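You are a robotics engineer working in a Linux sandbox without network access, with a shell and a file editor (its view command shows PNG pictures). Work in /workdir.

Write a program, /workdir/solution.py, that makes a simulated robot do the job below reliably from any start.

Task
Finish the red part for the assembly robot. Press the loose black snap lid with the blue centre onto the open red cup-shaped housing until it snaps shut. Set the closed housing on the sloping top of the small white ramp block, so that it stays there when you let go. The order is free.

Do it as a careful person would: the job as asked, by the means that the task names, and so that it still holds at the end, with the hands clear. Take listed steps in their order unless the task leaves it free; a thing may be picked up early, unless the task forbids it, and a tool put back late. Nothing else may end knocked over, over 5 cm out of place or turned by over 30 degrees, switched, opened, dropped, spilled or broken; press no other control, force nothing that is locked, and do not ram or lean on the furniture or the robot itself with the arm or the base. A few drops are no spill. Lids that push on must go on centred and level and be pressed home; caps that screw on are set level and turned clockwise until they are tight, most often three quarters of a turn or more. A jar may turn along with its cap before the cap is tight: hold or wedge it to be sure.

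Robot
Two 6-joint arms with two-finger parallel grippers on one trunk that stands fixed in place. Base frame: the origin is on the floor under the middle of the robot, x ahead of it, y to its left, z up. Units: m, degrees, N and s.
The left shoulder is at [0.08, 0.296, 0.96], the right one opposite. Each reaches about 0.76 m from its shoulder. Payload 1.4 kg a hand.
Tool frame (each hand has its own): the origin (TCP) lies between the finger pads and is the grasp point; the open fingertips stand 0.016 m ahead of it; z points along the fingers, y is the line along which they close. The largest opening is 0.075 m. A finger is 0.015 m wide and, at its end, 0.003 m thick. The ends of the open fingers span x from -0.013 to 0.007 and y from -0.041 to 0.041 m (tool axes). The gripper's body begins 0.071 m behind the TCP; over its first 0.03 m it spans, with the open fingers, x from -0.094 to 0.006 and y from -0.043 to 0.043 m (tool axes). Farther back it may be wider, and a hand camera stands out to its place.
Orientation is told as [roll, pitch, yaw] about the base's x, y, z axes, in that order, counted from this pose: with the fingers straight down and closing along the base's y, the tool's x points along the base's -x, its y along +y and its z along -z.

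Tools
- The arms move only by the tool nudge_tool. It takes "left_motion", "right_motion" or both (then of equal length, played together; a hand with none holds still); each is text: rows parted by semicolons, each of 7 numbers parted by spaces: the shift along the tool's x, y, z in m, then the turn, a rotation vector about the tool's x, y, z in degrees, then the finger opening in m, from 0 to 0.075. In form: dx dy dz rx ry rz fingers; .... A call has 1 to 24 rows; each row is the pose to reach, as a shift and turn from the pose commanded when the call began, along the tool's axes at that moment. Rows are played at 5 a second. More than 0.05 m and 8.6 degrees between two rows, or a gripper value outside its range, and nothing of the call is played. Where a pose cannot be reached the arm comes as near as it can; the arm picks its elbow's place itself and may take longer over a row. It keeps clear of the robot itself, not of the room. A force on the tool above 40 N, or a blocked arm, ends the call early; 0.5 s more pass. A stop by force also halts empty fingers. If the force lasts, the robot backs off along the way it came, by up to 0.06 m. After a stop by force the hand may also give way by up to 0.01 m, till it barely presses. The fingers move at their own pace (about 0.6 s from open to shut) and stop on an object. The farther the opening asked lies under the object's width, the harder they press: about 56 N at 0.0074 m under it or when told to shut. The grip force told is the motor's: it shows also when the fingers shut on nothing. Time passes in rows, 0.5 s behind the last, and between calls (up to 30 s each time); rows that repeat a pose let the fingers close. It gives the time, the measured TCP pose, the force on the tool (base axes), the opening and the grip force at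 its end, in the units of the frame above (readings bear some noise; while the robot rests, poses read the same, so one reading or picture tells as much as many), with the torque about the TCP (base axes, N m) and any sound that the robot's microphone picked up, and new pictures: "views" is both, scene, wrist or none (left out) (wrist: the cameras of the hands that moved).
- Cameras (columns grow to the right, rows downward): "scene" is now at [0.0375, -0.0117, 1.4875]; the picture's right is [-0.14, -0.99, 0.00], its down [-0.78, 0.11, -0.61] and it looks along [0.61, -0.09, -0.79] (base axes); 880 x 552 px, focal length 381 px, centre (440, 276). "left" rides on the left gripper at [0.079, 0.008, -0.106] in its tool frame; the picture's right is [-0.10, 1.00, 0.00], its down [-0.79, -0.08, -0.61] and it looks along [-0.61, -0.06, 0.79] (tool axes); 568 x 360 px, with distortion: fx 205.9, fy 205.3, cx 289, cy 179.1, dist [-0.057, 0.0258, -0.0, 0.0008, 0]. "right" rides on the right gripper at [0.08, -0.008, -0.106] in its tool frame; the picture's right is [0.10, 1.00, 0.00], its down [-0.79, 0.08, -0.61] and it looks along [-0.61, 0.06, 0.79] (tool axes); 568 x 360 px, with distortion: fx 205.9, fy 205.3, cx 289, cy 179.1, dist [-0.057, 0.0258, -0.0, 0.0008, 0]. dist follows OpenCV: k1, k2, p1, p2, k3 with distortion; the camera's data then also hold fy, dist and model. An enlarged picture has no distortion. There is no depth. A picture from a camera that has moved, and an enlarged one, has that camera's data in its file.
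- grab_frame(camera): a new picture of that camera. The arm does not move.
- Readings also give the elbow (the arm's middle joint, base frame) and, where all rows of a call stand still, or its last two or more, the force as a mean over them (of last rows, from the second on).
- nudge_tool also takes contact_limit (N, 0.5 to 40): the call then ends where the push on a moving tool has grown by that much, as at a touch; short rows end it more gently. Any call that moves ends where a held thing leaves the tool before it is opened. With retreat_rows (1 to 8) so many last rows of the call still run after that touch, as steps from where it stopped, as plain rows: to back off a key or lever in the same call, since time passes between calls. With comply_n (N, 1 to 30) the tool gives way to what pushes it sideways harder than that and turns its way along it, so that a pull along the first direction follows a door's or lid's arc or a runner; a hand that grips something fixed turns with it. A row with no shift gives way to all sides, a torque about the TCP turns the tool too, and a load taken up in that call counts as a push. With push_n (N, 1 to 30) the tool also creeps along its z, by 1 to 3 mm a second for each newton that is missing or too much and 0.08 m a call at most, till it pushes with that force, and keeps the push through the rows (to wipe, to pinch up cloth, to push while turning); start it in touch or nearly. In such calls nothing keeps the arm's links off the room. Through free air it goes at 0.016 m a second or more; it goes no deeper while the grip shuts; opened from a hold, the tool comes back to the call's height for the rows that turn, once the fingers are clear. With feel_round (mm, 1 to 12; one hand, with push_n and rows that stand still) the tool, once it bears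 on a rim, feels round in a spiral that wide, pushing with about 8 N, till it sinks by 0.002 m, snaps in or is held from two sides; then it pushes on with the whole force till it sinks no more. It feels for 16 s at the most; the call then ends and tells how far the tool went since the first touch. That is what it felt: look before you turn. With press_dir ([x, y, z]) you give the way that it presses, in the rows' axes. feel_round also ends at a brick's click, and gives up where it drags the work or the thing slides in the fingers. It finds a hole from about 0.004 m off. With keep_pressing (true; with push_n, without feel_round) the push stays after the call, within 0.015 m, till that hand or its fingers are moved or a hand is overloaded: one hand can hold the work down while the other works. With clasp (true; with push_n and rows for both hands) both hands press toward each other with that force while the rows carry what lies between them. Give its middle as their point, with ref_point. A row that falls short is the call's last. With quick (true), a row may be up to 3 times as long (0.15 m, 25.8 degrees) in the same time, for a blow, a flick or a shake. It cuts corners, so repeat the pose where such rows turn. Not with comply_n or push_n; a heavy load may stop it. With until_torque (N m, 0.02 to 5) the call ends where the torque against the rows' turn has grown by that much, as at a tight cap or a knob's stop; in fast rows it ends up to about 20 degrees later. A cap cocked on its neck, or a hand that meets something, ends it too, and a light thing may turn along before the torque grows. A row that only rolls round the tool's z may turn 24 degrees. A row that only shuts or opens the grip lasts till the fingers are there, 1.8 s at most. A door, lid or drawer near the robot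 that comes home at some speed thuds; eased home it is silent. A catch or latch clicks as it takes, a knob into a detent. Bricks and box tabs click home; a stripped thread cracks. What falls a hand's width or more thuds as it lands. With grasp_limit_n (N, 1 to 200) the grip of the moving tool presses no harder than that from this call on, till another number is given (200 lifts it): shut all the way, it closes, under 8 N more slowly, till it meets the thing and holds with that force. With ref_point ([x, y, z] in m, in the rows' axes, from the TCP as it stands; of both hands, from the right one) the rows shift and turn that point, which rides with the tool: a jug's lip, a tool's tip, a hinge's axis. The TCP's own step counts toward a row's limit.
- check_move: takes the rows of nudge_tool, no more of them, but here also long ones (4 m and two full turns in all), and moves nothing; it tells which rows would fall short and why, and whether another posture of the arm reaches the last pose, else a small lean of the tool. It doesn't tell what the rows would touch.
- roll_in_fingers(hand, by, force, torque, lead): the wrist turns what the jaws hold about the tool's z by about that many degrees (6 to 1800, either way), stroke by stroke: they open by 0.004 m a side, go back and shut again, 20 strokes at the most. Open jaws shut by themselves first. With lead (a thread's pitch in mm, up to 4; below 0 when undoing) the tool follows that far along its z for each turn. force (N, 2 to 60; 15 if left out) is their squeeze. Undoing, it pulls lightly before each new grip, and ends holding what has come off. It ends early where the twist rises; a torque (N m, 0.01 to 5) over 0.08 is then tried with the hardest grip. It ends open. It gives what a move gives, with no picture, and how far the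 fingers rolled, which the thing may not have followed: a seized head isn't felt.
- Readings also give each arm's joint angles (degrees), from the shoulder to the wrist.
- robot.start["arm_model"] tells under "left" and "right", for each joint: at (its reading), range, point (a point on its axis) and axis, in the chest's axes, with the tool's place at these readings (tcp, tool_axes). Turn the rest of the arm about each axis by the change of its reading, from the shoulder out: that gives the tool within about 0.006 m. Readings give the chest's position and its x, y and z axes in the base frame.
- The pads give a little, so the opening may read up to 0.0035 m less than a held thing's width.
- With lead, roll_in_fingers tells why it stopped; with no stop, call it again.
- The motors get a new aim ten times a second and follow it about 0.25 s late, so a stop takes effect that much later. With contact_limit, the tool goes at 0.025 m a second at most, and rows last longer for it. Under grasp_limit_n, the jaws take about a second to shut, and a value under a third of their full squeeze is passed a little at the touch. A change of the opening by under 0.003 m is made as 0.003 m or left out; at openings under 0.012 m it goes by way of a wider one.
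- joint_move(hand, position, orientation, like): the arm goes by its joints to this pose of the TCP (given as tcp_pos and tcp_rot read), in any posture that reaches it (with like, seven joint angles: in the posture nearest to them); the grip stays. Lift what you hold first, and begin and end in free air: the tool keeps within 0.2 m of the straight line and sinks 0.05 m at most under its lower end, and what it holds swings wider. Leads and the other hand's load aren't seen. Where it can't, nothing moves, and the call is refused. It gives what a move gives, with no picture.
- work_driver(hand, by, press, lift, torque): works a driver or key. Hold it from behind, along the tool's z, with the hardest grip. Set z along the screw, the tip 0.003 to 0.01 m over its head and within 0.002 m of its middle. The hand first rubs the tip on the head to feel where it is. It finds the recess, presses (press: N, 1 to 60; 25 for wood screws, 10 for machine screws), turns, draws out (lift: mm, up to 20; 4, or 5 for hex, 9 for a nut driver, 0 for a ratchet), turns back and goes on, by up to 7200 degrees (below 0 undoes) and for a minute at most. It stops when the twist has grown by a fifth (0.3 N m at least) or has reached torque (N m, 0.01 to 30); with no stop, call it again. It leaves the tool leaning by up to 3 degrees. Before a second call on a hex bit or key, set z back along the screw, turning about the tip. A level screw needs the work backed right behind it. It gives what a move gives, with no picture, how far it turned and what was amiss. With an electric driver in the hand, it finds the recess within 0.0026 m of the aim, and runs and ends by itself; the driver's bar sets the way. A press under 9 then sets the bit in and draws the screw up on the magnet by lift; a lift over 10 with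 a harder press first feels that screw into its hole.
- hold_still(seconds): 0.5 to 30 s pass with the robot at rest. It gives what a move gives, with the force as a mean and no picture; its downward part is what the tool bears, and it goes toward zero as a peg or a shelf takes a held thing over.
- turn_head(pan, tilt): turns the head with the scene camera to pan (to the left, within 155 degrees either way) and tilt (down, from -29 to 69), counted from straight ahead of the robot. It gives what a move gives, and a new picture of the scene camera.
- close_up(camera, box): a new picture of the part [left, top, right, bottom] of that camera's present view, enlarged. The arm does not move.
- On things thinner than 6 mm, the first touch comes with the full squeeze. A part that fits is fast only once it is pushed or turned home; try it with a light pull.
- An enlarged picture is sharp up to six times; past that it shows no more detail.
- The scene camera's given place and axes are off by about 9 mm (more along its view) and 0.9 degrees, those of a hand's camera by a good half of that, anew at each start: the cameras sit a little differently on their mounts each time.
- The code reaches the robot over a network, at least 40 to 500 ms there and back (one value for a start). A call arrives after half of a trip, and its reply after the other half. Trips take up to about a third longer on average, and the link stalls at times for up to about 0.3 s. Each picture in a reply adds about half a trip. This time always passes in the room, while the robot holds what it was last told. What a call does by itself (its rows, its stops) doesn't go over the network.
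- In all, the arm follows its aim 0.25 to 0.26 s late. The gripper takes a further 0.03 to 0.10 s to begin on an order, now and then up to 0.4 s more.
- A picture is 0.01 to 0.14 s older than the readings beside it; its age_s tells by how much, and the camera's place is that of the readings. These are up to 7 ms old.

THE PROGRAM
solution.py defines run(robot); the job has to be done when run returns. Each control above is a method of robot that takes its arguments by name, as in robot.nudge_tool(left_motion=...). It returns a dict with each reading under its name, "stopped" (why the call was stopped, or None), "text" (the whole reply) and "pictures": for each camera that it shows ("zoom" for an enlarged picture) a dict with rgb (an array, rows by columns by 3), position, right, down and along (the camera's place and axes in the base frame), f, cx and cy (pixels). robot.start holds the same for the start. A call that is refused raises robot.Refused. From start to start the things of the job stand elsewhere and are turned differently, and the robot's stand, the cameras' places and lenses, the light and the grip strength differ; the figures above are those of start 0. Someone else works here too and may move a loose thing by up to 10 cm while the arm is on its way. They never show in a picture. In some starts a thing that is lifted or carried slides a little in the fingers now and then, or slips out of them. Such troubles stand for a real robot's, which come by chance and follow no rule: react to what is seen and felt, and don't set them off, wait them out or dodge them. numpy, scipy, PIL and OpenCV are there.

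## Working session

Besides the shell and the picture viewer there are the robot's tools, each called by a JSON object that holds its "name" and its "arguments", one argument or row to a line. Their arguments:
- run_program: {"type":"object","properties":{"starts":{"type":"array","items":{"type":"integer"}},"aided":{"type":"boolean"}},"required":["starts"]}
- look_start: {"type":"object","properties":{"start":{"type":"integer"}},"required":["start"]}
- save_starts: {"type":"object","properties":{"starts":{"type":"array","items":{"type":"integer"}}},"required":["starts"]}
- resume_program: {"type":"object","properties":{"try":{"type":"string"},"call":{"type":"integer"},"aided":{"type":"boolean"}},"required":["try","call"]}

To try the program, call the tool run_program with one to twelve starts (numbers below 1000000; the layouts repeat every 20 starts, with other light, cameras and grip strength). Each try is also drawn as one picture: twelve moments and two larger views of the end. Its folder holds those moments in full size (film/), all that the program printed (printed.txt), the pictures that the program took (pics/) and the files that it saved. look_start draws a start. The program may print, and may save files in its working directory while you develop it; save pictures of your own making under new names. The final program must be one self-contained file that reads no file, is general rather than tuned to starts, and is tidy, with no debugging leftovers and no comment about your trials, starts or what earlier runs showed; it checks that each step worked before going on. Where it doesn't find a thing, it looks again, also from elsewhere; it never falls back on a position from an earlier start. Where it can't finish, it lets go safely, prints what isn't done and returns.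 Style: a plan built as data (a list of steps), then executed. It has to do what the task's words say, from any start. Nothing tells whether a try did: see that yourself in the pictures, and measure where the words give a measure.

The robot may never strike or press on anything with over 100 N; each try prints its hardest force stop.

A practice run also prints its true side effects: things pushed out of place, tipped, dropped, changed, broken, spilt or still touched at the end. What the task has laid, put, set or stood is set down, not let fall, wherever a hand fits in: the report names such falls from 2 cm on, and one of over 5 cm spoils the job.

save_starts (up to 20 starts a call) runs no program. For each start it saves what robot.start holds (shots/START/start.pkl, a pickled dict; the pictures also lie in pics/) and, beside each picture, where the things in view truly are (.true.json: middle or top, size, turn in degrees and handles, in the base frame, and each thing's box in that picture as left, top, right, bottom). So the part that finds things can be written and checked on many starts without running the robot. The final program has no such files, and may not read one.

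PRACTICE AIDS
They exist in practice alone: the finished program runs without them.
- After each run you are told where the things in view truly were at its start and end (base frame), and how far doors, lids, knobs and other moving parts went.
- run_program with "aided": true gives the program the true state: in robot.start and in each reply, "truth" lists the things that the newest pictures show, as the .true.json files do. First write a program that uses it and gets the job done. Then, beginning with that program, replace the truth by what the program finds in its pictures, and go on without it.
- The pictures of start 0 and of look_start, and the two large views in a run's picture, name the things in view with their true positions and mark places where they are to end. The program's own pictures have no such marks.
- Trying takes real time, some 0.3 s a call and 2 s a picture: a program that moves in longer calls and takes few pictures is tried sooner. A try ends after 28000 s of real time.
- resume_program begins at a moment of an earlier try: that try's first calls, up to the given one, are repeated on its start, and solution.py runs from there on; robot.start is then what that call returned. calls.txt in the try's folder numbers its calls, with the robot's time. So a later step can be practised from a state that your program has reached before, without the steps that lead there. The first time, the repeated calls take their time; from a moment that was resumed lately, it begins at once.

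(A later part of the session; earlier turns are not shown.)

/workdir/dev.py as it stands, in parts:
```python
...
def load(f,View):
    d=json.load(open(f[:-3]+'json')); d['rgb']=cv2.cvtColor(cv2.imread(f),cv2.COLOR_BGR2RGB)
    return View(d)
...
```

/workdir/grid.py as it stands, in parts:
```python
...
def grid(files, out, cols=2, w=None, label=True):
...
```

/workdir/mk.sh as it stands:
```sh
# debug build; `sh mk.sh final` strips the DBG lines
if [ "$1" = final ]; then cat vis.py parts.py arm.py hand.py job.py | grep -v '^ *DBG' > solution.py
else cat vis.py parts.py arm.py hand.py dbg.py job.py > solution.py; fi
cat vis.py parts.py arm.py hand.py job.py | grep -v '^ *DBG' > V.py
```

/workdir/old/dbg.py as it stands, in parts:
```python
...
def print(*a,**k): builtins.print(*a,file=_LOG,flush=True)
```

```bash
cd /workdir && cat arm.py hand.py dbg.py exp4.py
```

```text
# ---------------------------------------------------------------- the arms

FINGERS_DOWN = np.diag([-1.0, 1.0, -1.0])
JOINTS = [0, 1, 3, 4, 5, 6]
STIFFNESS = np.radians([80, 80, 80, 40, 10, 10])          # N m for a degree of lag
FRICTION = np.array([0.15, 0.8, 0.55, 0.4, 0.22, 0.33])   # degrees by which a moving joint lags
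LEAST_TURN = np.array([0.05, 0.15, 0.15, 0.15, 0.15, 0.15])
STRAIGHT_ELBOW = 15.0
SHOULDER, ELBOW, WRIST = 1, 2, 3
ELBOW_PACE = 0.1                                          # most that the elbow's leverage may change in a row


def tool_turn(heading, tilt):
    """Fingers that close level and lean outward along the heading."""
    return turn(UP * heading) @ turn((0, -tilt, 0)) @ FINGERS_DOWN


class Arm:
    """The kinematics of an arm, from the robot's own description of it."""

    def __init__(self, start, side):
        model = start["arm_model"][side]
        self.zero, self.limits, points, self.axes = (np.array(model[key], float)[JOINTS]
                                                     for key in ("at", "range", "point", "axis"))
        self.limits += (2, -2)
        self.limits[2, 0] = STRAIGHT_ELBOW
        self.axes = unit(self.axes)
        self.points = points + start["chest position"]
        self.length = np.linalg.norm(np.diff(points[SHOULDER:WRIST + 1], axis=0), axis=1).sum()
        self.tool = Pose(np.add(model["tcp"], start["chest position"]),
                         Rotation.from_matrix(np.transpose(model["tool_axes"])).as_matrix())

    def state(self, joints):
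        """The tool's pose, and how it shifts (m) and turns (rad) for a radian of each joint."""
        link, points, axes = Pose((0, 0, 0)), [], []
        for point, axis, angle in zip(self.points, self.axes, joints - self.zero):
            points.append(link @ point)
            axes.append(link.R @ axis)
            R = turn(axis * angle)
            link = link @ Pose(point - R @ point, R)
        tool = link @ self.tool
        return tool, np.hstack([np.cross(axes, tool.p - np.array(points)), axes]).T

    def solve(self, goal, joints):
        """The joint angles for a pose of the tool, or None where it is out of reach."""
        errors = [np.inf] * 3
        while len(errors) < 33:
            tool, rates = self.state(joints)
            miss = np.r_[goal.p - tool.p, np.radians(turn_of(goal.R @ tool.R.T))]
            errors.append(np.linalg.norm(miss))
            if errors[-1] < 5e-5:
                return joints
            if errors[-1] > 0.95 * errors[-4]:
                break
            step = np.degrees(np.linalg.solve(rates.T @ rates + 1e-5 * np.eye(6), rates.T @ miss))
            joints = np.clip(joints + step / max(1, np.abs(step).max() / 20), *self.limits.T)
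        return None

    def line(self, start, end, stride):
        """Rows for a straight move between two postures; they get shorter as the elbow nears straight."""
        origin, goal = self.state(start)[0], self.state(end)[0]
        step, parts = origin.inverse() @ goal, np.linspace(0, 1, 41)
        wrist = self.tool.inverse() @ self.points[WRIST]
        spans = np.linalg.norm([origin.toward(goal, part) @ wrist - self.points[SHOULDER] for part in parts], axis=1)
        bends = np.sqrt(np.maximum(1 - (spans / self.length) ** 2, 0) + 0.005)
        even = max(np.linalg.norm(step.p) / stride, np.linalg.norm(turn_of(step.R)) / 7, 0.5) / 40
        rows = np.r_[0, np.cumsum(np.maximum(np.abs(np.diff(1 / bends)) / ELBOW_PACE, even))]
        marks = np.linspace(0, rows[-1], int(np.ceil(rows[-1])) + 1)[1:]
        return [Pose((0, 0, 0)).toward(step, part) for part in np.interp(marks, rows, parts)]

    def lag_for(self, joints, lever, force):
        """By how much the soft joints must be aimed ahead to push with this force, at `lever` from the TCP."""
        return self.state(joints)[1].T @ np.r_[force, np.cross(lever, force)] / STIFFNESS

    def stray(self, joints, lag):
        """How far the aim lies from the tool under that lag."""
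        return np.linalg.norm(self.state(joints + lag)[0].p - self.state(joints)[0].p)

    def reach(self, point):
        return np.linalg.norm((point - self.points[0])[:2])

    def outward(self, point):
        return unit((point - self.points[0]) * (1, 1, 0))

    def heading(self, point):
        x, y, _ = self.outward(point)
        return np.degrees(np.arctan2(y, x))

    def station(self, heading, reach, tilt):
        """A pose well above the bench; the heading counts away from the other arm."""
        heading *= np.sign(self.points[0, 1])
        place = self.points[0] * (1, 1, 0) + turn(UP * heading) @ (reach, 0, BENCH_Z + 0.115)
        return Pose(place, tool_turn(heading, tilt))


# ---------------------------------------------------------------- eyes and hands

TIP = np.array([0.0062, 0.0, 0.0155])      # midway between the corners of the fingertips, in the tool's frame
TIP_HALF_THICKNESS = 0.0013
FINE_JOINTS = [0, 1, 3]
WIDE, READY, SHUT = 0.075, 0.056, 0.0
FINGERTIP_STATIONS = ((5, 0.33), (-10, 0.34), (-22, 0.36), (-3, 0.38), (15, 0.37), (-30, 0.4))
ROWS = 24
LONGEST_LAG = 0.105                        # an aim farther from the tool than this counts as a blocked arm


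def hand_balls(opening):
    """Centres and radii of balls that fill out the fingers and the gripper's body; the camera comes last."""
    finger = MM * np.array([(4, 14, 2), (-4, 14, 2), (3, 0, 3), (-18, 0, 3), (2, -15, 4), (-16, -15, 4),
                            (-34, -15, 4), (2, -35, 4), (-27, -35, 4), (-56, -35, 4)])
    balls = [(x, side * (opening / 2 + radius), z, radius) for x, z, radius in finger for side in (-1, 1)]
    balls += [(x, y, -0.085, 0.015) for x in (-0.08, -0.04, 0) for y in (-0.03, 0, 0.03)]
    balls = np.array(balls + [(0.05, 0, -0.13, 0.015), (0.088, 0, -0.118, 0.026)])
    return balls[:, :3], balls[:, 3]


class Trouble(Exception):
    """A step did not work; the robot lets go, looks again and plans anew."""


class Eye:
    """A camera that finds the parts."""

    name = "scene"
    lean = 1.5

    def __init__(self, robot):
        self.robot = robot
        self.whole = View(robot.start["pictures"][self.name])

    def take(self, reply):
        return View(next(iter(reply["pictures"].values())))

    def overview(self):
        self.whole = self.take(self.robot.grab_frame(camera=self.name))

    def close_up(self, points, margin):
        pixels = self.whole.project(points)
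        border = margin * self.whole.scale(points.mean(0))
        low, high = pixels.min(0) - border, pixels.max(0) + border
        size = np.clip(high - low, self.whole.size / 6, self.whole.size)
        corner = np.clip((low + high - size) / 2, 0, self.whole.size - size)
        return self.take(self.robot.close_up(camera=self.name, box=[int(v) for v in (*corner, *(corner + size))]))

    def spot(self, view, shape, guess, radius, before=(), any_turn=False):
        """The shape's pose near the guess and how well it fits; `before` lists shapes and poses that may hide it."""
        covers = [cover(view, other.cloud, pose) for other, pose in before]
        pose, share = locate(view, shape, guess, radius, self.lean, any_turn, covers)
        DBG(view, [(shape, pose)], share, NAME.get(shape, "lid top"))
        return pose, share


class Hand(Eye):
    """An arm with its gripper and camera. `pose` is the tool's pose as read, put right by what the camera saw."""

    lean = 6.0

    def __init__(self, robot, side):
        self.name = side
        super().__init__(robot)
        self.arm = Arm(robot.start, side)
        self.lag = np.zeros(6)
        self.reply = robot.start
        self.mount = self.read().inverse() @ self.whole.pose
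        self.skew = np.eye(3)
        self.knows_camera = False
        self.opening = WIDE
        self.load = self.held = None
        self.sounds = []
        self.note(robot.start)

    def read(self):
        rpy = Rotation.from_euler("xyz", self.reply[self.name + "_tcp_rot"], degrees=True)
        return Pose(self.reply[self.name + "_tcp_pos"], rpy.as_matrix() @ FINGERS_DOWN)

    def note(self, reply=None):
        if reply:
            self.reply = reply
            self.sounds.append(str(reply.get("heard")))
        self.pose = self.read() @ Pose((0, 0, 0), self.skew)
        self.width = self.reply[self.name + "_gripper_width"]
        self.joints = np.array(self.reply[self.name + "_joint angles"])[JOINTS]
        self.whole.pose = self.pose @ self.mount

    def take(self, reply):
        if self.name + "_tcp_pos" in reply:
            self.note(reply)
        view = super().take(reply)
        view.pose = self.pose @ self.mount
        return view

    @property
    def tip(self):
        return self.pose @ TIP

    @property
    def grips(self):
        return self.opening == SHUT and 0.033 < self.width < 0.047

    def heard(self, word):
        return any(word in sound for sound in self.sounds)

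    def joints_for(self, goal):
        step = self.read().inverse() @ Pose(goal.p, goal.R @ self.skew.T)
        return self.arm.solve(self.arm.state(self.joints)[0] @ step, self.joints)

    def play(self, steps):
        """Plays these shifts of the motors' aim, told in the tool's frame, in as few calls as may be."""
        origin = Pose((0, 0, 0))
        for first in range(0, len(steps), ROWS):
            rows = [origin.inverse() @ step for step in steps[first:first + ROWS]]
            text = ";".join(" ".join(f"{v:.5f}" for v in (*row.p, *turn_of(row.R), self.opening)) for row in rows)
            self.note(self.robot.nudge_tool(**{self.name + "_motion": text}))
            origin = origin @ rows[-1]
            if self.reply["stopped"]:
                self.lag = np.zeros(6)
                raise Trouble(f"the {self.name} hand was stopped: {self.reply['stopped']}")

    def drive(self, change, stride=0.035, hold=0, loaded=False):
        """Shifts the motors' aim by these angles, in a straight line, and keeps track of how far each joint lags."""
        before, aim = self.joints, self.joints + self.lag
        way = self.arm.line(aim, aim + change, stride)
        self.play(way + way[-1:] * hold)
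        self.lag = aim + change - self.joints
        DBGMOVE(self, change)
        if self.load and not self.grips:
            raise Trouble(f"the {NAME[self.load]} has left the {self.name} hand")
        if not loaded:
            moved = self.joints - before
            self.lag += 0.5 * (np.abs(moved) > 0.35) * (np.sign(moved) * FRICTION - self.lag)

    def advance(self, angles, stride=0.035, loaded=False):
        """Turns the joints by these angles, allowing for their friction; the others are left at ease."""
        way = np.sign(angles)
        self.drive(angles + way * np.maximum(FRICTION, way * self.lag) - self.lag, stride, loaded=loaded)

    def go(self, goal, near=0.006, stride=0.035):
        """Moves straight through free air."""
        for _ in range(2):
            joints = self.joints_for(goal)
            if joints is None:
                raise Trouble(f"the {self.name} hand cannot reach its goal")
            angles = joints - self.joints
            self.advance(angles * (np.abs(angles) > LEAST_TURN), stride)
            DBGMISS(self, goal.p)
            miss = np.linalg.norm(goal.p - self.pose.p)
            if miss > 0.018 and goal.p[2] < self.pose.p[2] + 0.01:
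                self.ease()
                raise Trouble(f"the {self.name} hand was held up")
            if miss < near:
                return

    def travel(self, goal, stride=0.035):
        """Moves through free air, with the fingers leaning as much farther outward as the reach needs."""
        across = np.cross(self.arm.outward(goal.p), UP)
        for lean in range(0, 45, 4):
            R = turn(across * lean) @ goal.R
            leaning = Pose(goal @ TIP - R @ TIP, R)
            if self.joints_for(leaning.shifted(self.arm.outward(goal.p) * 0.012)) is not None:
                break
        self.go(leaning, stride=stride)

    def creep(self, shift, least):
        """Shifts the fingertips finely, by one joint for each direction: base, shoulder and wrist."""
        rates = self.arm.state(self.joints)[1][:, FINE_JOINTS]
        rates = rates[:3] + np.cross(rates[3:].T, self.tip - self.pose.p).T
        turns = np.linalg.solve(rates, shift)
        angles = np.zeros(6)
        angles[FINE_JOINTS] = np.degrees(turns) * (np.abs(turns) * np.linalg.norm(rates, axis=0) > least)
        self.advance(angles, stride=0.008)

    def sink(self, depth):
        """Lowers the hand by the shoulder alone, which keeps it from straying sideways."""
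        rate = self.arm.state(self.joints)[1][2, SHOULDER]
        self.advance(np.eye(6)[SHOULDER] * np.degrees(-depth / rate), stride=0.004, loaded=depth > 0)

    def touch_down(self):
        """Lowers the load until something bears it, so that the hand sinks no farther."""
        patience = 6
        for _ in range(40):
            height = self.pose.p[2]
            self.sink(0.003)
            patience = 3 if height - self.pose.p[2] > 0.0012 else patience - 1
            if patience == 0:
                return
        raise Trouble(f"the {self.name} hand found nothing to set its load on")

    def lean_on(self, point, force):
        """Changes the push of the hand at that point by this force, and leaves its pose as it is."""
        self.drive(self.arm.lag_for(self.joints, point - self.pose.p, force), stride=0.01, hold=1, loaded=True)

    def ease(self):
        self.drive(-self.lag, stride=0.01, loaded=True)

    def set_fingers(self, opening):
        self.opening, self.load = opening, None
        self.drive(np.zeros(6), hold=2)

    def fingertip_error(self):
        """How far from their true place the camera sees the two open fingertips, or None if it doesn't."""
        span = np.array([0, self.width / 2 + TIP_HALF_THICKNESS, 0])
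        tips = self.pose @ np.array([TIP - span, TIP + span])
        view = self.close_up(tips, 0.02)
        scale = view.scale(tips[0])
        grid = np.dstack(np.meshgrid(*map(np.arange, view.size))).astype(float)
        grey, rays = view.rgb[..., :2].sum(2), []
        for tip in tips:
            pixel = view.project(tip)
            ahead = unit(view.project(tip + self.pose.R @ (MM, 0, 0)) - pixel)
            near = np.linalg.norm(grid - pixel, axis=2) < 0.022 * scale
            dark, light = np.percentile(grey[near], (2, 60))
            mask = near & (grey < (dark + light) / 2)
            _, labels, stats, _ = cv2.connectedComponentsWithStats(mask.astype(np.uint8))
            if light < 1.4 * dark or len(stats) < 2:
                return None
            finger = grid[labels == 1 + np.argmax(stats[1:, cv2.CC_STAT_AREA])]
            reach = finger @ ahead
            end = finger[reach > reach.max() - 0.7 * MM * scale].mean(0)
            rays.append(view.ray(end + ahead * (reach.max() - end @ ahead)) @ self.pose.R)
        ranges = np.linalg.lstsq(np.column_stack([-rays[0], rays[1]]), 2 * span, rcond=None)[0]
        seen = self.mount.p + ranges[:, None] * np.array(rays)
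        DBG(view, [], 0, f"tips {((seen.mean(0) - TIP) * 1000).round(1)} {((seen[1] - seen[0] - 2 * span) * 1000).round(1)}")
        return seen.mean(0) - TIP if np.linalg.norm(seen[1] - seen[0] - 2 * span) < 0.003 else None

    def learn_camera(self):
        """Finds the camera's true place on the hand, from two looks at the fingertips that agree."""
        errors = []
        for heading, reach in FINGERTIP_STATIONS:
            self.travel(self.arm.station(heading, reach, 0))
            error = self.fingertip_error()
            if error is None:
                continue
            if any(np.linalg.norm(error - other) < 0.0015 for other in errors):
                self.mount, self.knows_camera = self.mount.shifted(-error), True
                return self.note()
            errors.append(error)
        raise Trouble(f"the {self.name} camera does not see the fingertips well")

    def level_by(self, seen, axis):
        """Takes the hand's true lean from a part whose axis is known; gives that part's corrected pose."""
        in_tool = self.pose.inverse() @ seen
        skew = self.read().R.T @ turn_onto(seen.axis, axis) @ self.pose.R
        if np.linalg.norm(turn_of(skew)) < 12:
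            self.skew = skew
            self.note()
        return self.pose @ in_tool


np.set_printoptions(precision=4,suppress=True,linewidth=200)
DBGN=[0]
_LOG=open('log.txt','w')
_TAG=['']
def DBGSAY(*a,end=None):
    if end: _TAG[0]=a[0]; return
    if a[0]=='SIGHT' and _TAG[0]: a=(_TAG[0],)+a[1:]; _TAG[0]=''
    print(*a,file=_LOG,flush=True)
def DBG(view,items,share=None,tag=''):
    im=cv2.cvtColor((255*(np.clip(view.rgb,0,255)/255)**0.7).astype(np.uint8),cv2.COLOR_RGB2BGR)
    for shape,pose in items:
        if pose is None: continue
        for f,pts,n in shape.edges(view,pose):
            for u,v in view.project(pose@pts):
                if abs(u)<1e4 and abs(v)<1e4: cv2.circle(im,(int(round(u)),int(round(v))),1,(0,255,0),-1)
    DBGN[0]+=1
    cv2.putText(im,f'{DBGN[0]} {tag} {np.round(share,2) if share is not None else ""}',(4,34),0,0.6,(0,255,255),2)
    cv2.imwrite(f'dbg_{DBGN[0]:03d}.jpg',im)
    DBGSAY(f'   pic {DBGN[0]} {tag}',*[f'{pose.p} lean {turn_of(turn_onto(UP,pose.axis))[:2].round(1)}' for _,pose in items if pose is not None],'share',np.round(share,2) if share is not None else '')
def DBGMOVE(h,change):
    r=h.reply
    extra={k:v for k,v in r.items() if not k.startswith(('left_','right_','chest','head','text','truth','pictures')) and k!='t' and v is not None and 'allow' not in k}
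    DBGSAY(f'   {h.name[0]} t{r["t"]} at',(h.pose.p*1000).round(1),'q',h.joints,'lag',h.lag.round(2),'F',r.get(h.name+'_mean force',r[h.name+'_wrist_force']),'w',h.width,r[h.name+'_grip_force'],extra or '')
def DBGMISS(h,p):
    a=np.radians(h.arm.heading(p)); d=(h.pose.p-p)*1000
    DBGSAY('      miss r,t,z',np.round([d[0]*np.cos(a)+d[1]*np.sin(a),-d[0]*np.sin(a)+d[1]*np.cos(a),d[2]],1))
def DBGSIGHT(job,h,onto,tag='SIGHT'):
    load=h.pose@h.held; seat=job.places[onto]@job.aim; d=turn(-UP*h.arm.heading(seat.p))@(load.p-seat.p)*1000
    g=h.held.inverse()
    DBGSAY(tag,NAME[onto],'rtz',d.round(2),'ang',round(angle_between(load.axis,seat.axis),1),'tip in part',((g@TIP)*1000).round(1),'g',round(angle_between(-g.axis,UP),1),'skew',turn_of(h.skew).round(1))
def DBGSIGHT2(job,h,onto,tag):
    keep=h.skew,dict(job.places),h.held
    DBGSAY(tag,end=' ')
    try: job.sight(h,onto)
    except Trouble: DBGSAY('SIGHT failed')
    if tag!='AFTER': h.skew,job.places,h.held=keep; h.note()
import pickle
_FITS=open('fits.pkl','wb')
_vi=View.__init__
def _view(self,picture): _vi(self,picture); self.call=int(np.asarray(picture['rgb'],np.int64).sum())
View.__init__=_view
_locate=locate
def locate(view,shape,guess,radius,lean,any_turn=False,covers=()):
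    r=_locate(view,shape,guess,radius,lean,any_turn,covers)
    pickle.dump(dict(n=DBGN[0]+1,call=view.call,cam=(view.pose.p,view.pose.R),shape=NAME.get(shape,'lid top'),guess=(guess.p,guess.R),radius=radius,lean=lean,any_turn=any_turn,covers=covers,pose=(r[0].p,r[0].R),share=r[1]),_FITS); _FITS.flush()
    return r

# ---- fault injection (test build only)
_left = {LID: 1, CLOSED: 1}
_travel = Hand.travel
_rng = [None]
def _faulty(self, goal, stride=0.035):
    if stride == 0.02 and _left.get(self.load):
        _left[self.load] -= 1
        f = _rng[0].choice([0.4, 0.7, 0.85, 1.0])
        DBGSAY("INJECT drop", NAME[self.load], f)
        _travel(self, self.pose.toward(goal, f), stride)
        self.robot.nudge_tool(**{self.name + "_motion": "0 0 0 0 0 0 0.046;0 0 0 0 0 0 0.046"})
        self.drive(np.zeros(6), hold=3)
    _travel(self, goal, stride)
Hand.travel = _faulty
Hand.heard = lambda self, word: False
_run = run
def run(robot):
    _rng[0] = np.random.default_rng(int(np.asarray(robot.start["pictures"]["scene"]["rgb"], np.int64).sum()))
    _run(robot)
```

```bash
cd /workdir && sh mk.sh final && grep -n "DBG" solution.py; python3 -c "import solution" && wc -l solution.py && mkdir -p keep && cp solution.py keep/final_ctx6_a.py && for f in vis parts arm hand job dbg; do cp $f.py keep/${f}_a.py; done
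```

```text
1256 solution.py
```

{"name": "run_program", "arguments": {
  "starts": [180,181,182,183,184,185,186,187,188,189,190,191]
}}

```text
start 180: the program ran to its end; ended at 179 s after 132 calls; force stops 0; side effects: none; picture: runs/028_start180/film.png
truly, at the start (base frame, m): flanged housing middle [0.514, -0.045, 0.932], turned 53.0 degrees; steep ramp block middle [0.576, 0.085, 0.938], turned 52.0 degrees; snap lid middle [0.55, -0.111, 0.925], turned 0.0 degrees; card box middle [0.695, 0.288, 0.95], turned 21.0 degrees; workpiece middle [0.715, -0.281, 0.936], turned 120.0 degrees; blue kit tray middle [0.715, -0.306, 0.926], turned 0.0 degrees
truly, at the end (base frame, m): flanged housing middle [0.583, 0.091, 0.951], turned 95.0 degrees; steep ramp block middle [0.576, 0.085, 0.938], turned 52.0 degrees; bench scale tare button middle [0.644, -0.561, 0.939], slid to -0.0 (shut 0.0, open 0.002); workpiece middle [0.549, 0.76, 0.933], turned 50.0 degrees; workpiece middle [0.523, 0.796, 0.933], turned 0.0 degrees; small plastic case middle [0.457, 0.618, 0.662], turned 0.0 degrees
truly, parts that move: bench scale tare button slides from 0 (shut) to 2 (open) mm: -0 at the start, -0 to -0 on the way, -0 at the end; feed belt key slides from 0 (shut) to 3 (open) mm: -0 at the start, -0 to -0 on the way, -0 at the end
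Done: the lid is snapped shut and the closed housing stands on the ramp.

start 181: the program ran to its end; ended at 251 s after 216 calls; force stops 0; side effects: none; picture: runs/028_start181/film.png
truly, at the start (base frame, m): flanged housing middle [0.479, 0.077, 0.932], turned 113.0 degrees; steep ramp block middle [0.48, 0.168, 0.938], turned -149.0 degrees; card box middle [0.645, 0.288, 0.95], turned 21.0 degrees; fixture board middle [0.669, 0.524, 0.923], turned 0.0 degrees; snap lid middle [0.5, -0.087, 0.925], turned 0.0 degrees
truly, at the end (base frame, m): flanged housing middle [0.466, 0.172, 0.951], turned 132.0 degrees; steep ramp block middle [0.48, 0.168, 0.938], turned -149.0 degrees; snap lid middle [0.461, 0.169, 0.964], turned 48.0 degrees; bench scale tare button middle [0.594, -0.537, 0.939], slid to -0.0 (shut 0.0, open 0.002); workpiece middle [0.499, 0.76, 0.933], turned 50.0 degrees; small plastic case middle [0.407, 0.618, 0.662], turned 0.0 degrees; fixture board middle [0.669, 0.524, 0.923], turned 0.0 degrees; card box middle [0.645, 0.288, 0.95], turned 21.0 degrees; bench scale middle [0.68, -0.482, 0.929], turned -90.0 degrees
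truly, parts that move: bench scale tare button slides from 0 (shut) to 2 (open) mm: -0 at the start, -0 to -0 on the way, -0 at the end
Done: the lid is snapped shut and the closed housing stands on the ramp.

start 182: the program ran to its end; ended at 159 s after 157 calls; force stops 0; side effects: none; picture: runs/028_start182/film.png
truly, at the start (base frame, m): flanged housing middle [0.555, 0.004, 0.932], turned -167.0 degrees; steep ramp block middle [0.478, 0.235, 0.938], turned -104.0 degrees; card box middle [0.645, 0.338, 0.95], turned 21.0 degrees; bench scale tare button middle [0.594, -0.514, 0.939], slid to -0.0 (shut 0.0, open 0.002); snap lid middle [0.5, -0.064, 0.925], turned 0.0 degrees
truly, at the end (base frame, m): flanged housing middle [0.466, 0.228, 0.951], turned -170.0 degrees; steep ramp block middle [0.478, 0.235, 0.938], turned -104.0 degrees; snap lid middle [0.465, 0.223, 0.964], turned 35.0 degrees; bench scale tare button middle [0.594, -0.514, 0.939], slid to -0.0 (shut 0.0, open 0.002); card box middle [0.645, 0.338, 0.95], turned 21.0 degrees; workpiece middle [0.499, 0.81, 0.933], turned 50.0 degrees; bench scale middle [0.68, -0.459, 0.929], turned -90.0 degrees
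truly, parts that move: bench scale tare button slides from 0 (shut) to 2 (open) mm: -0 at the start, -0 to -0 on the way, -0 at the end; feed belt key slides from 0 (shut) to 3 (open) mm: -0 at the start, -0 to -0 on the way, -0 at the end
A step failed: the housing is not where it was.
Done: the lid is snapped shut and the closed housing stands on the ramp.

start 183: the program ran to its end; ended at 109 s after 100 calls; force stops 0; side effects: none; picture: runs/028_start183/film.png
truly, at the start (base frame, m): flanged housing middle [0.463, -0.079, 0.932], turned 124.0 degrees; steep ramp block middle [0.491, 0.164, 0.938], turned 13.0 degrees; card box middle [0.645, 0.338, 0.95], turned 21.0 degrees; bench scale tare button middle [0.594, -0.603, 0.939], slid to -0.0 (shut 0.0, open 0.002); snap lid middle [0.5, -0.153, 0.925], turned 0.0 degrees
truly, at the end (base frame, m): flanged housing middle [0.501, 0.163, 0.951], turned 140.0 degrees; steep ramp block middle [0.491, 0.164, 0.938], turned 13.0 degrees; bench scale tare button middle [0.594, -0.603, 0.939], slid to -0.0 (shut 0.0, open 0.002); snap lid middle [0.507, 0.165, 0.964], turned 37.0 degrees; card box middle [0.645, 0.338, 0.95], turned 21.0 degrees; workpiece middle [0.499, 0.81, 0.933], turned 50.0 degrees
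truly, parts that move: bench scale tare button slides from 0 (shut) to 2 (open) mm: -0 at the start, -0 to -0 on the way, -0 at the end; feed belt key slides from 0 (shut) to 3 (open) mm: -0 at the start, -0 to -0 on the way, -0 at the end; place key slides from 0 (shut) to 3 (open) mm: -0 at the start, -0 to -0 on the way, -0 at the end
Done: the lid is snapped shut and the closed housing stands on the ramp.

start 184: the program ran to its end; ended at 253 s after 186 calls; force stops 0; side effects: none; picture: runs/028_start184/film.png
truly, at the start (base frame, m): flanged housing middle [0.476, -0.007, 0.932], turned -179.0 degrees; steep ramp block middle [0.489, 0.139, 0.938], turned -36.0 degrees; card box middle [0.645, 0.338, 0.95], turned 21.0 degrees; bench scale tare button middle [0.594, -0.624, 0.939], slid to -0.0 (shut 0.0, open 0.002); snap lid middle [0.5, -0.174, 0.925], turned 0.0 degrees
truly, at the end (base frame, m): flanged housing middle [0.499, 0.069, 0.951], turned -175.0 degrees; steep ramp block middle [0.493, 0.079, 0.938], turned -25.0 degrees; bench scale tare button middle [0.594, -0.624, 0.939], slid to -0.0 (shut 0.0, open 0.002); card box middle [0.645, 0.338, 0.95], turned 21.0 degrees; blue kit tray middle [0.665, -0.369, 0.926], turned 0.0 degrees; workpiece middle [0.499, 0.81, 0.933], turned 50.0 degrees; workpiece middle [0.665, -0.344, 0.936], turned 120.0 degrees
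truly, parts that move: bench scale tare button slides from 0 (shut) to 2 (open) mm: -0 at the start, -0 to -0 on the way, -0 at the end; feed belt key slides from 0 (shut) to 3 (open) mm: -0 at the start, -0 to -0 on the way, -0 at the end; place key slides from 0 (shut) to 3 (open) mm: -0 at the start, -0 to -0 on the way, -0 at the end
A step failed: the ramp is not where it was.
Done: the lid is snapped shut and the closed housing stands on the ramp.

start 185: the program ran to its end; ended at 144 s after 94 calls; force stops 0; side effects: none; picture: runs/028_start185/film.png
truly, at the start (base frame, m): flanged housing middle [0.423, 0.08, 0.932], turned 84.0 degrees; steep ramp block middle [0.49, 0.076, 0.938], turned -93.0 degrees; bench scale tare button middle [0.594, -0.518, 0.939], slid to -0.0 (shut 0.0, open 0.002); card box middle [0.645, 0.438, 0.95], turned 21.0 degrees; snap lid middle [0.5, -0.068, 0.925], turned 0.0 degrees
truly, at the end (base frame, m): flanged housing middle [0.486, 0.067, 0.951], turned 78.0 degrees; steep ramp block middle [0.49, 0.076, 0.938], turned -93.0 degrees; bench scale tare button middle [0.594, -0.518, 0.939], slid to -0.0 (shut 0.0, open 0.002); card box middle [0.645, 0.438, 0.95], turned 21.0 degrees
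truly, parts that move: bench scale tare button slides from 0 (shut) to 2 (open) mm: -0 at the start, -0 to -0 on the way, -0 at the end; feed belt key slides from 0 (shut) to 3 (open) mm: -0 at the start, -0 to -0 on the way, -0 at the end; place key slides from 0 (shut) to 3 (open) mm: -0 at the start, -0 to -0 on the way, -0 at the end
Done: the lid is snapped shut and the closed housing stands on the ramp.

start 186: the program ran to its end; ended at 160 s after 164 calls; force stops 0; side effects: none; picture: runs/028_start186/film.png
truly, at the start (base frame, m): flanged housing middle [0.487, 0.049, 0.932], turned 87.0 degrees; steep ramp block middle [0.47, 0.128, 0.938], turned -97.0 degrees; snap lid middle [0.55, -0.082, 0.925], turned 0.0 degrees; card box middle [0.695, 0.288, 0.95], turned 21.0 degrees; blue kit tray middle [0.715, -0.277, 0.926], turned 0.0 degrees; workpiece middle [0.715, -0.252, 0.936], turned 120.0 degrees; bench scale tare button middle [0.644, -0.532, 0.939], slid to -0.0 (shut 0.0, open 0.002)
truly, at the end (base frame, m): flanged housing middle [0.476, 0.191, 0.951], turned 101.0 degrees; steep ramp block middle [0.483, 0.2, 0.938], turned -97.0 degrees; snap lid middle [0.475, 0.186, 0.964], turned 37.0 degrees; bench scale tare button middle [0.644, -0.532, 0.939], slid to -0.0 (shut 0.0, open 0.002); workpiece middle [0.549, 0.76, 0.933], turned 50.0 degrees
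truly, parts that move: bench scale tare button slides from 0 (shut) to 2 (open) mm: -0 at the start, -0 to -0 on the way, -0 at the end; feed belt key slides from 0 (shut) to 3 (open) mm: -0 at the start, -0 to -0 on the way, -0 at the end
A step failed: the ramp has been moved.
Done: the lid is snapped shut and the closed housing stands on the ramp.

start 187: the program ran to its end; ended at 184 s after 173 calls; force stops 0; side effects: none; picture: runs/028_start187/film.png
truly, at the start (base frame, m): flanged housing middle [0.483, -0.061, 0.932], turned 68.0 degrees; steep ramp block middle [0.518, 0.089, 0.938], turned 138.0 degrees; card box middle [0.645, 0.238, 0.95], turned 21.0 degrees; snap lid middle [0.5, -0.16, 0.925], turned 0.0 degrees; fixture board middle [0.669, 0.474, 0.923], turned 0.0 degrees
truly, at the end (base frame, m): flanged housing middle [0.515, 0.1, 0.951], turned 79.0 degrees; steep ramp block middle [0.518, 0.089, 0.938], turned 138.0 degrees; workpiece middle [0.499, 0.71, 0.933], turned 50.0 degrees; workpiece middle [0.473, 0.746, 0.933], turned 0.0 degrees; bench scale tare button middle [0.594, -0.61, 0.939], slid to -0.0 (shut 0.0, open 0.002); small plastic case middle [0.407, 0.568, 0.662], turned 0.0 degrees; fixture board middle [0.669, 0.474, 0.923], turned 0.0 degrees; blue kit tray middle [0.665, -0.355, 0.926], turned 0.0 degrees; workpiece middle [0.665, -0.33, 0.936], turned 120.0 degrees
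truly, parts that move: bench scale tare button slides from 0 (shut) to 2 (open) mm: -0 at the start, -0 to -0 on the way, -0 at the end
Done: the lid is snapped shut and the closed housing stands on the ramp.

start 188: the program ran to its end; ended at 252 s after 169 calls; force stops 0; side effects: none; picture: runs/028_start188/film.png
truly, at the start (base frame, m): flanged housing middle [0.531, -0.01, 0.932], turned -26.0 degrees; steep ramp block middle [0.452, 0.053, 0.938], turned -6.0 degrees; card box middle [0.645, 0.338, 0.95], turned 21.0 degrees; snap lid middle [0.5, -0.183, 0.925], turned 0.0 degrees; bench scale tare button middle [0.594, -0.633, 0.939], slid to -0.0 (shut 0.0, open 0.002); blue kit tray middle [0.665, -0.378, 0.926], turned 0.0 degrees
truly, at the end (base frame, m): flanged housing middle [0.461, 0.047, 0.951], turned -6.0 degrees; steep ramp block middle [0.452, 0.053, 0.938], turned -6.0 degrees; bench scale tare button middle [0.594, -0.633, 0.939], slid to -0.0 (shut 0.0, open 0.002); card box middle [0.645, 0.338, 0.95], turned 21.0 degrees; blue kit tray middle [0.665, -0.378, 0.926], turned 0.0 degrees; workpiece middle [0.665, -0.353, 0.936], turned 120.0 degrees; workpiece middle [0.499, 0.81, 0.933], turned 50.0 degrees
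truly, parts that move: bench scale tare button slides from 0 (shut) to 2 (open) mm: -0 at the start, -0 to -0 on the way, -0 at the end; feed belt key slides from 0 (shut) to 3 (open) mm: -0 at the start, -0 to -0 on the way, -0 at the end; place key slides from 0 (shut) to 3 (open) mm: -0 at the start, -0 to -0 on the way, -0 at the end
Done: the lid is snapped shut and the closed housing stands on the ramp.

start 189: the program ran to its end; ended at 155 s after 128 calls; force stops 0; side effects: none; picture: runs/028_start189/film.png
truly, at the start (base frame, m): flanged housing middle [0.497, -0.052, 0.932], turned 106.0 degrees; steep ramp block middle [0.485, 0.156, 0.938], turned 56.0 degrees; card box middle [0.645, 0.338, 0.95], turned 21.0 degrees; bench scale tare button middle [0.594, -0.575, 0.939], slid to -0.0 (shut 0.0, open 0.002); snap lid middle [0.5, -0.125, 0.925], turned 0.0 degrees
truly, at the end (base frame, m): flanged housing middle [0.494, 0.161, 0.951], turned 138.0 degrees; steep ramp block middle [0.485, 0.156, 0.938], turned 56.0 degrees; bench scale tare button middle [0.594, -0.575, 0.939], slid to -0.0 (shut 0.0, open 0.002); snap lid middle [0.497, 0.166, 0.964], turned 33.0 degrees; card box middle [0.645, 0.338, 0.95], turned 21.0 degrees; workpiece middle [0.499, 0.81, 0.933], turned 50.0 degrees; bench scale middle [0.68, -0.52, 0.929], turned -90.0 degrees
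truly, parts that move: bench scale tare button slides from 0 (shut) to 2 (open) mm: -0 at the start, -0 to -0 on the way, -0 at the end; feed belt key slides from 0 (shut) to 3 (open) mm: -0 at the start, -0 to -0 on the way, -0 at the end
Done: the lid is snapped shut and the closed housing stands on the ramp.

start 190: the program ran to its end; ended at 202 s after 174 calls; force stops 0; side effects: none; picture: runs/028_start190/film.png
truly, at the start (base frame, m): flanged housing middle [0.49, -0.06, 0.932], turned -90.0 degrees; steep ramp block middle [0.497, 0.088, 0.938], turned -134.0 degrees; card box middle [0.645, 0.338, 0.95], turned 21.0 degrees; snap lid middle [0.5, -0.171, 0.925], turned 0.0 degrees; blue kit tray middle [0.665, -0.366, 0.926], turned 0.0 degrees
truly, at the end (base frame, m): flanged housing middle [0.483, 0.089, 0.951], turned -83.0 degrees; steep ramp block middle [0.497, 0.088, 0.938], turned -134.0 degrees; bench scale tare button middle [0.594, -0.621, 0.939], slid to -0.0 (shut 0.0, open 0.002); card box middle [0.645, 0.338, 0.95], turned 21.0 degrees; fixture board middle [0.669, 0.574, 0.923], turned 0.0 degrees; blue kit tray middle [0.665, -0.366, 0.926], turned 0.0 degrees; snap lid middle [0.479, 0.085, 0.964], turned 18.0 degrees; workpiece middle [0.665, -0.341, 0.936], turned 120.0 degrees; small plastic case middle [0.407, 0.668, 0.662], turned 0.0 degrees
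truly, parts that move: bench scale tare button slides from 0 (shut) to 2 (open) mm: -0 at the start, -0 to -0 on the way, -0 at the end; feed belt key slides from 0 (shut) to 3 (open) mm: -0 at the start, -0 to -0 on the way, -0 at the end; place key slides from 0 (shut) to 3 (open) mm: -0 at the start, -0 to -0 on the way, -0 at the end
Done: the lid is snapped shut and the closed housing stands on the ramp.

start 191: the program ran to its end; ended at 187 s after 133 calls; force stops 0; side effects: none; picture: runs/028_start191/film.png
truly, at the start (base frame, m): flanged housing middle [0.476, 0.08, 0.932], turned 39.0 degrees; steep ramp block middle [0.515, 0.195, 0.938], turned 92.0 degrees; card box middle [0.645, 0.238, 0.95], turned 21.0 degrees; bench scale tare button middle [0.594, -0.579, 0.939], slid to -0.0 (shut 0.0, open 0.002); fixture board middle [0.669, 0.474, 0.923], turned 0.0 degrees; snap lid middle [0.5, -0.129, 0.925], turned 0.0 degrees
truly, at the end (base frame, m): flanged housing middle [0.516, 0.205, 0.951], turned 51.0 degrees; steep ramp block middle [0.515, 0.195, 0.938], turned 92.0 degrees; workpiece middle [0.499, 0.71, 0.933], turned 50.0 degrees; workpiece middle [0.473, 0.746, 0.933], turned 0.0 degrees; bench scale tare button middle [0.594, -0.579, 0.939], slid to -0.0 (shut 0.0, open 0.002); snap lid middle [0.516, 0.21, 0.964], turned 46.0 degrees; small plastic case middle [0.407, 0.568, 0.662], turned 0.0 degrees; bench scale middle [0.68, -0.524, 0.929], turned -90.0 degrees; fixture board middle [0.669, 0.474, 0.923], turned 0.0 degrees; blue kit tray middle [0.665, -0.324, 0.926], turned 0.0 degrees; workpiece middle [0.665, -0.299, 0.936], turned 120.0 degrees
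truly, parts that move: bench scale tare button slides from 0 (shut) to 2 (open) mm: -0 at the start, -0 to -0 on the way, -0 at the end
Done: the lid is snapped shut and the closed housing stands on the ramp.
```

View /workdir/runs/028_start180/film.png

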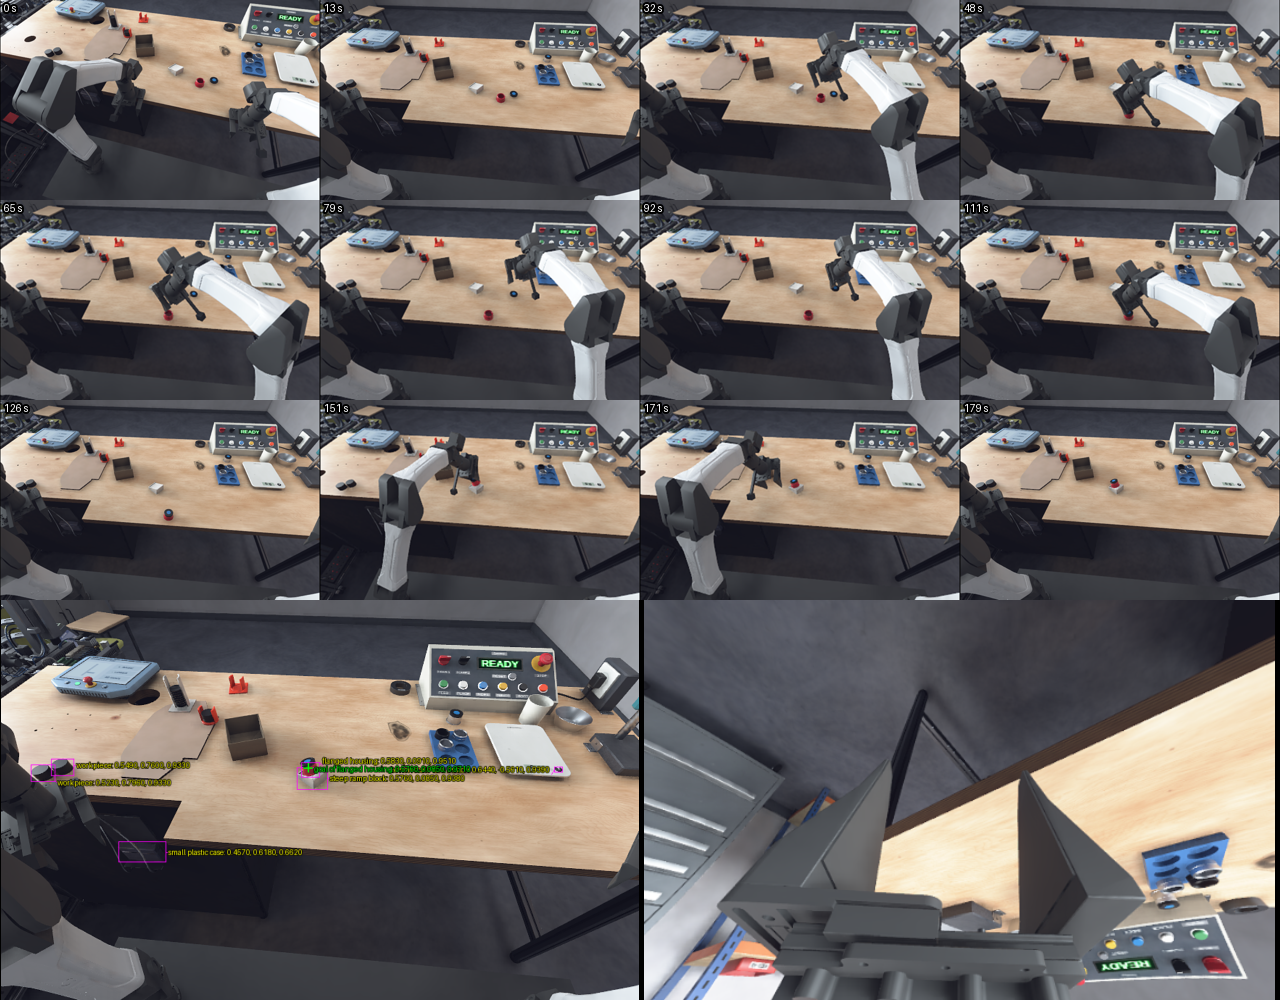

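```bash
cd /workdir && ls runs/028_start180 runs/028_start180/film && ls runs/028_start180/pics | tail -8 && cat grid.py
```

```text
runs/028_start180:
calls.txt
film
film.png
pics
printed.txt
solution.py

runs/028_start180/film:
00_0s.png
01_13s.png
02_32s.png
03_48s.png
04_65s.png
05_79s.png
06_92s.png
07_111s.png
08_126s.png
09_151s.png
10_171s.png
11_179s.png
150_zoom.json
150_zoom.png
151_zoom.json
151_zoom.png
152_zoom.json
152_zoom.png
153_scene.json
153_scene.png
import sys, cv2, numpy as np
def grid(files, out, cols=2, w=None, label=True):
    ims=[]
    for f in files:
        im=cv2.imread(f) if isinstance(f,str) else f.copy()
        if w: im=cv2.resize(im,(w,int(im.shape[0]*w/im.shape[1])),interpolation=cv2.INTER_AREA if w<im.shape[1] else cv2.INTER_CUBIC)
        if label and isinstance(f,str): cv2.putText(im,f.split('/')[-1],(4,14),0,0.45,(0,255,255),1)
        ims.append(im)
    H=max(i.shape[0] for i in ims); W=max(i.shape[1] for i in ims)
    rows=(len(ims)+cols-1)//cols
    g=np.zeros((H*rows,W*cols,3),np.uint8)
    for k,im in enumerate(ims):
        g[k//cols*H:k//cols*H+im.shape[0],k%cols*W:k%cols*W+im.shape[1]]=im
    cv2.imwrite(out,g)
if __name__=='__main__':
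    grid(sys.argv[4:],sys.argv[1],int(sys.argv[2]),int(sys.argv[3]) or None)
```

```bash
cd /workdir && cat > ends.py <<'E'
import sys,glob,json,cv2,numpy as np
from grid import grid
ims=[]
for d in sorted(glob.glob(f'runs/{sys.argv[1]}_*')):
    z=sorted(glob.glob(d+'/pics/*_zoom.png'),key=lambda f:int(f.split('/')[-1].split('_')[0]))
    # last hand close-up
    pick=None
    for f in z[::-1]:
        j=json.load(open(f[:-4]+'.json'))
        pos=j.get('position') or j.get('camera',{}).get('position')
        if pos[2]<1.3: pick=f;break
    im=cv2.imread(pick); im=cv2.rotate(im,cv2.ROTATE_180); h,w=im.shape[:2]; s=300/max(h,w)
    im=cv2.resize(im,None,fx=s,fy=s,interpolation=cv2.INTER_AREA)
    cv2.putText(im,d.split('start')[1],(4,16),0,0.55,(0,255,255),2); ims.append(im)
grid(ims,'view/ends.png',4)
E
python3 ends.py 028
```

```text
(no output)
```

View /workdir/view/ends.png

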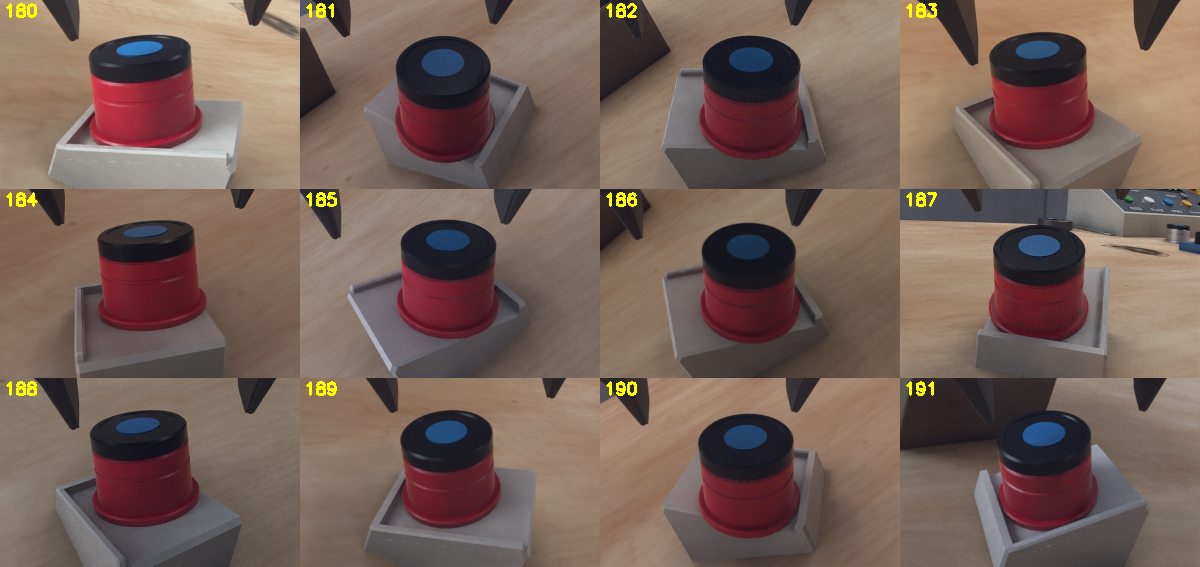

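```bash
cd /workdir && cat t8.py t4.py && python3 - <<'E'
import json,glob,numpy as np
for s in range(20):
    f=sorted(glob.glob(f'shots/{s}/pics/*scene.true.json'))[0]
    t=json.load(open(f)); t=t if isinstance(t,list) else t.get('things',t)
    d={x['name']:x for x in t}
    def g(n): 
        return np.array(d[n].get('middle'))[:2] if n in d else np.array([np.nan]*2)
    h,r,l=g('flanged housing'),g('steep ramp block'),g('snap lid')
    print(s,h,r,l,'ramp reach %.3f'%np.linalg.norm(r-(.06,.3)),'yaw',d.get('steep ramp block',{}).get('turn'),'h-r %.3f h-l %.3f'%(np.linalg.norm(h-r),np.linalg.norm(h-l)))
E
```

```text
from V import *
import pickle,json,time,sys
from multiprocessing import Pool
class Rb: pass
def one(n):
    r=Rb(); r.start=pickle.load(open(f'shots/{n}/start.pkl','rb'))
    T={t['name']:t for t in json.load(open(f'shots/{n}/pics/000_scene.true.json'))['things']}
    j=Job(r); j.snapped=True
    P=lambda k:Pose((*T[k]['centre'][:2],.92),turn(UP*T[k]['yaw']))
    out=''
    for d in (0.065,0.1):
        for a in (-90,-45,0,45,90):
            ramp=P('steep ramp block').shifted(turn(UP*a)@(d,0,0))
            j.places={CLOSED:Pose((0.42,0,0.92)),RAMP:ramp}
            res='.' 
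            for spare,ch in ((AMPLE_REACH,'A'),(LEAST_REACH,'l')):
                c,m=j.route(j.places,spare)
                if c<np.inf:
                    tool=grasp_for(m[0][0],CLOSED,RAMP,j.places,spare,spare)[1]
                    res=f'{ch}{angle_between(-tool.axis,UP):.0f}/{c-10*m[0][0].arm.reach(ramp.p):.0f}'; break
            out+=f'{res:7s}'
        out+='| '
    return f"{n:2d} {P('steep ramp block').p[:2].round(2)} {T['steep ramp block']['yaw']:5.0f} {out}"
if __name__=='__main__':
    for l in Pool(2).map(one,range(20)): print(l)
from V import *
import pickle,json,time,sys
from multiprocessing import Pool
class Rb: pass
def one(n,shift=None):
    r=Rb(); r.start=pickle.load(open(f'shots/{n}/start.pkl','rb'))
    T={t['name']:t for t in json.load(open(f'shots/{n}/pics/000_scene.true.json'))['things']}
    j=Job(r)
    P=lambda k:Pose((*T[k]['centre'][:2],.92),turn(UP*T[k]['yaw'])) if k in T else Pose((.5,-.1,.92))
    j.places={HOUSING:P('flanged housing'),RAMP:P('steep ramp block'),LID:P('snap lid')}
    head=' '.join(f'{NAME[k][0]}{v.p[:2].round(2)}' for k,v in j.places.items())
    t0=time.time()
    try: plan=j.plan()
    except Trouble as t: return f'{n} {head} {t}'
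    t1=time.time()-t0
    out=[]; pl=dict(j.places)
    for s in plan:
        if s.action.__name__=='pick':
            c,tool=grasp_for(s.hand,s.part,s.onto,pl,0.002,j.spare)
            if tool is None: c,tool=grasp_for(s.hand,s.part,s.onto,pl,0.002,0.002)
            out.append(f'{s.hand.name[0]} {NAME[s.part][:3]}>{NAME[s.onto][:4]} c{c:.1f} g{angle_between(-tool.axis,UP):.0f} sw{(np.degrees(np.arctan2(-tool.R[0,1],tool.R[1,1]))-s.hand.arm.heading(pl[s.part].p)):.0f}')
            if s.onto is SPOT: pl[s.part]=pl[SPOT]; out[-1]+=str(pl[SPOT].p[:2].round(2))
            if s.onto is HOUSING: pl={CLOSED:pl[HOUSING],RAMP:pl[RAMP]}
    return f'{n} {head} '+' | '.join(out)+f' {t1:.1f}s'
if __name__=='__main__':
    for l in Pool(2).map(one,range(20)): print(l)Traceback (most recent call last):
  File "<stdin>", line 8, in <module>
  File "<stdin>", line 7, in g
IndexError: too many indices for array: array is 0-dimensional, but 1 were indexed
```

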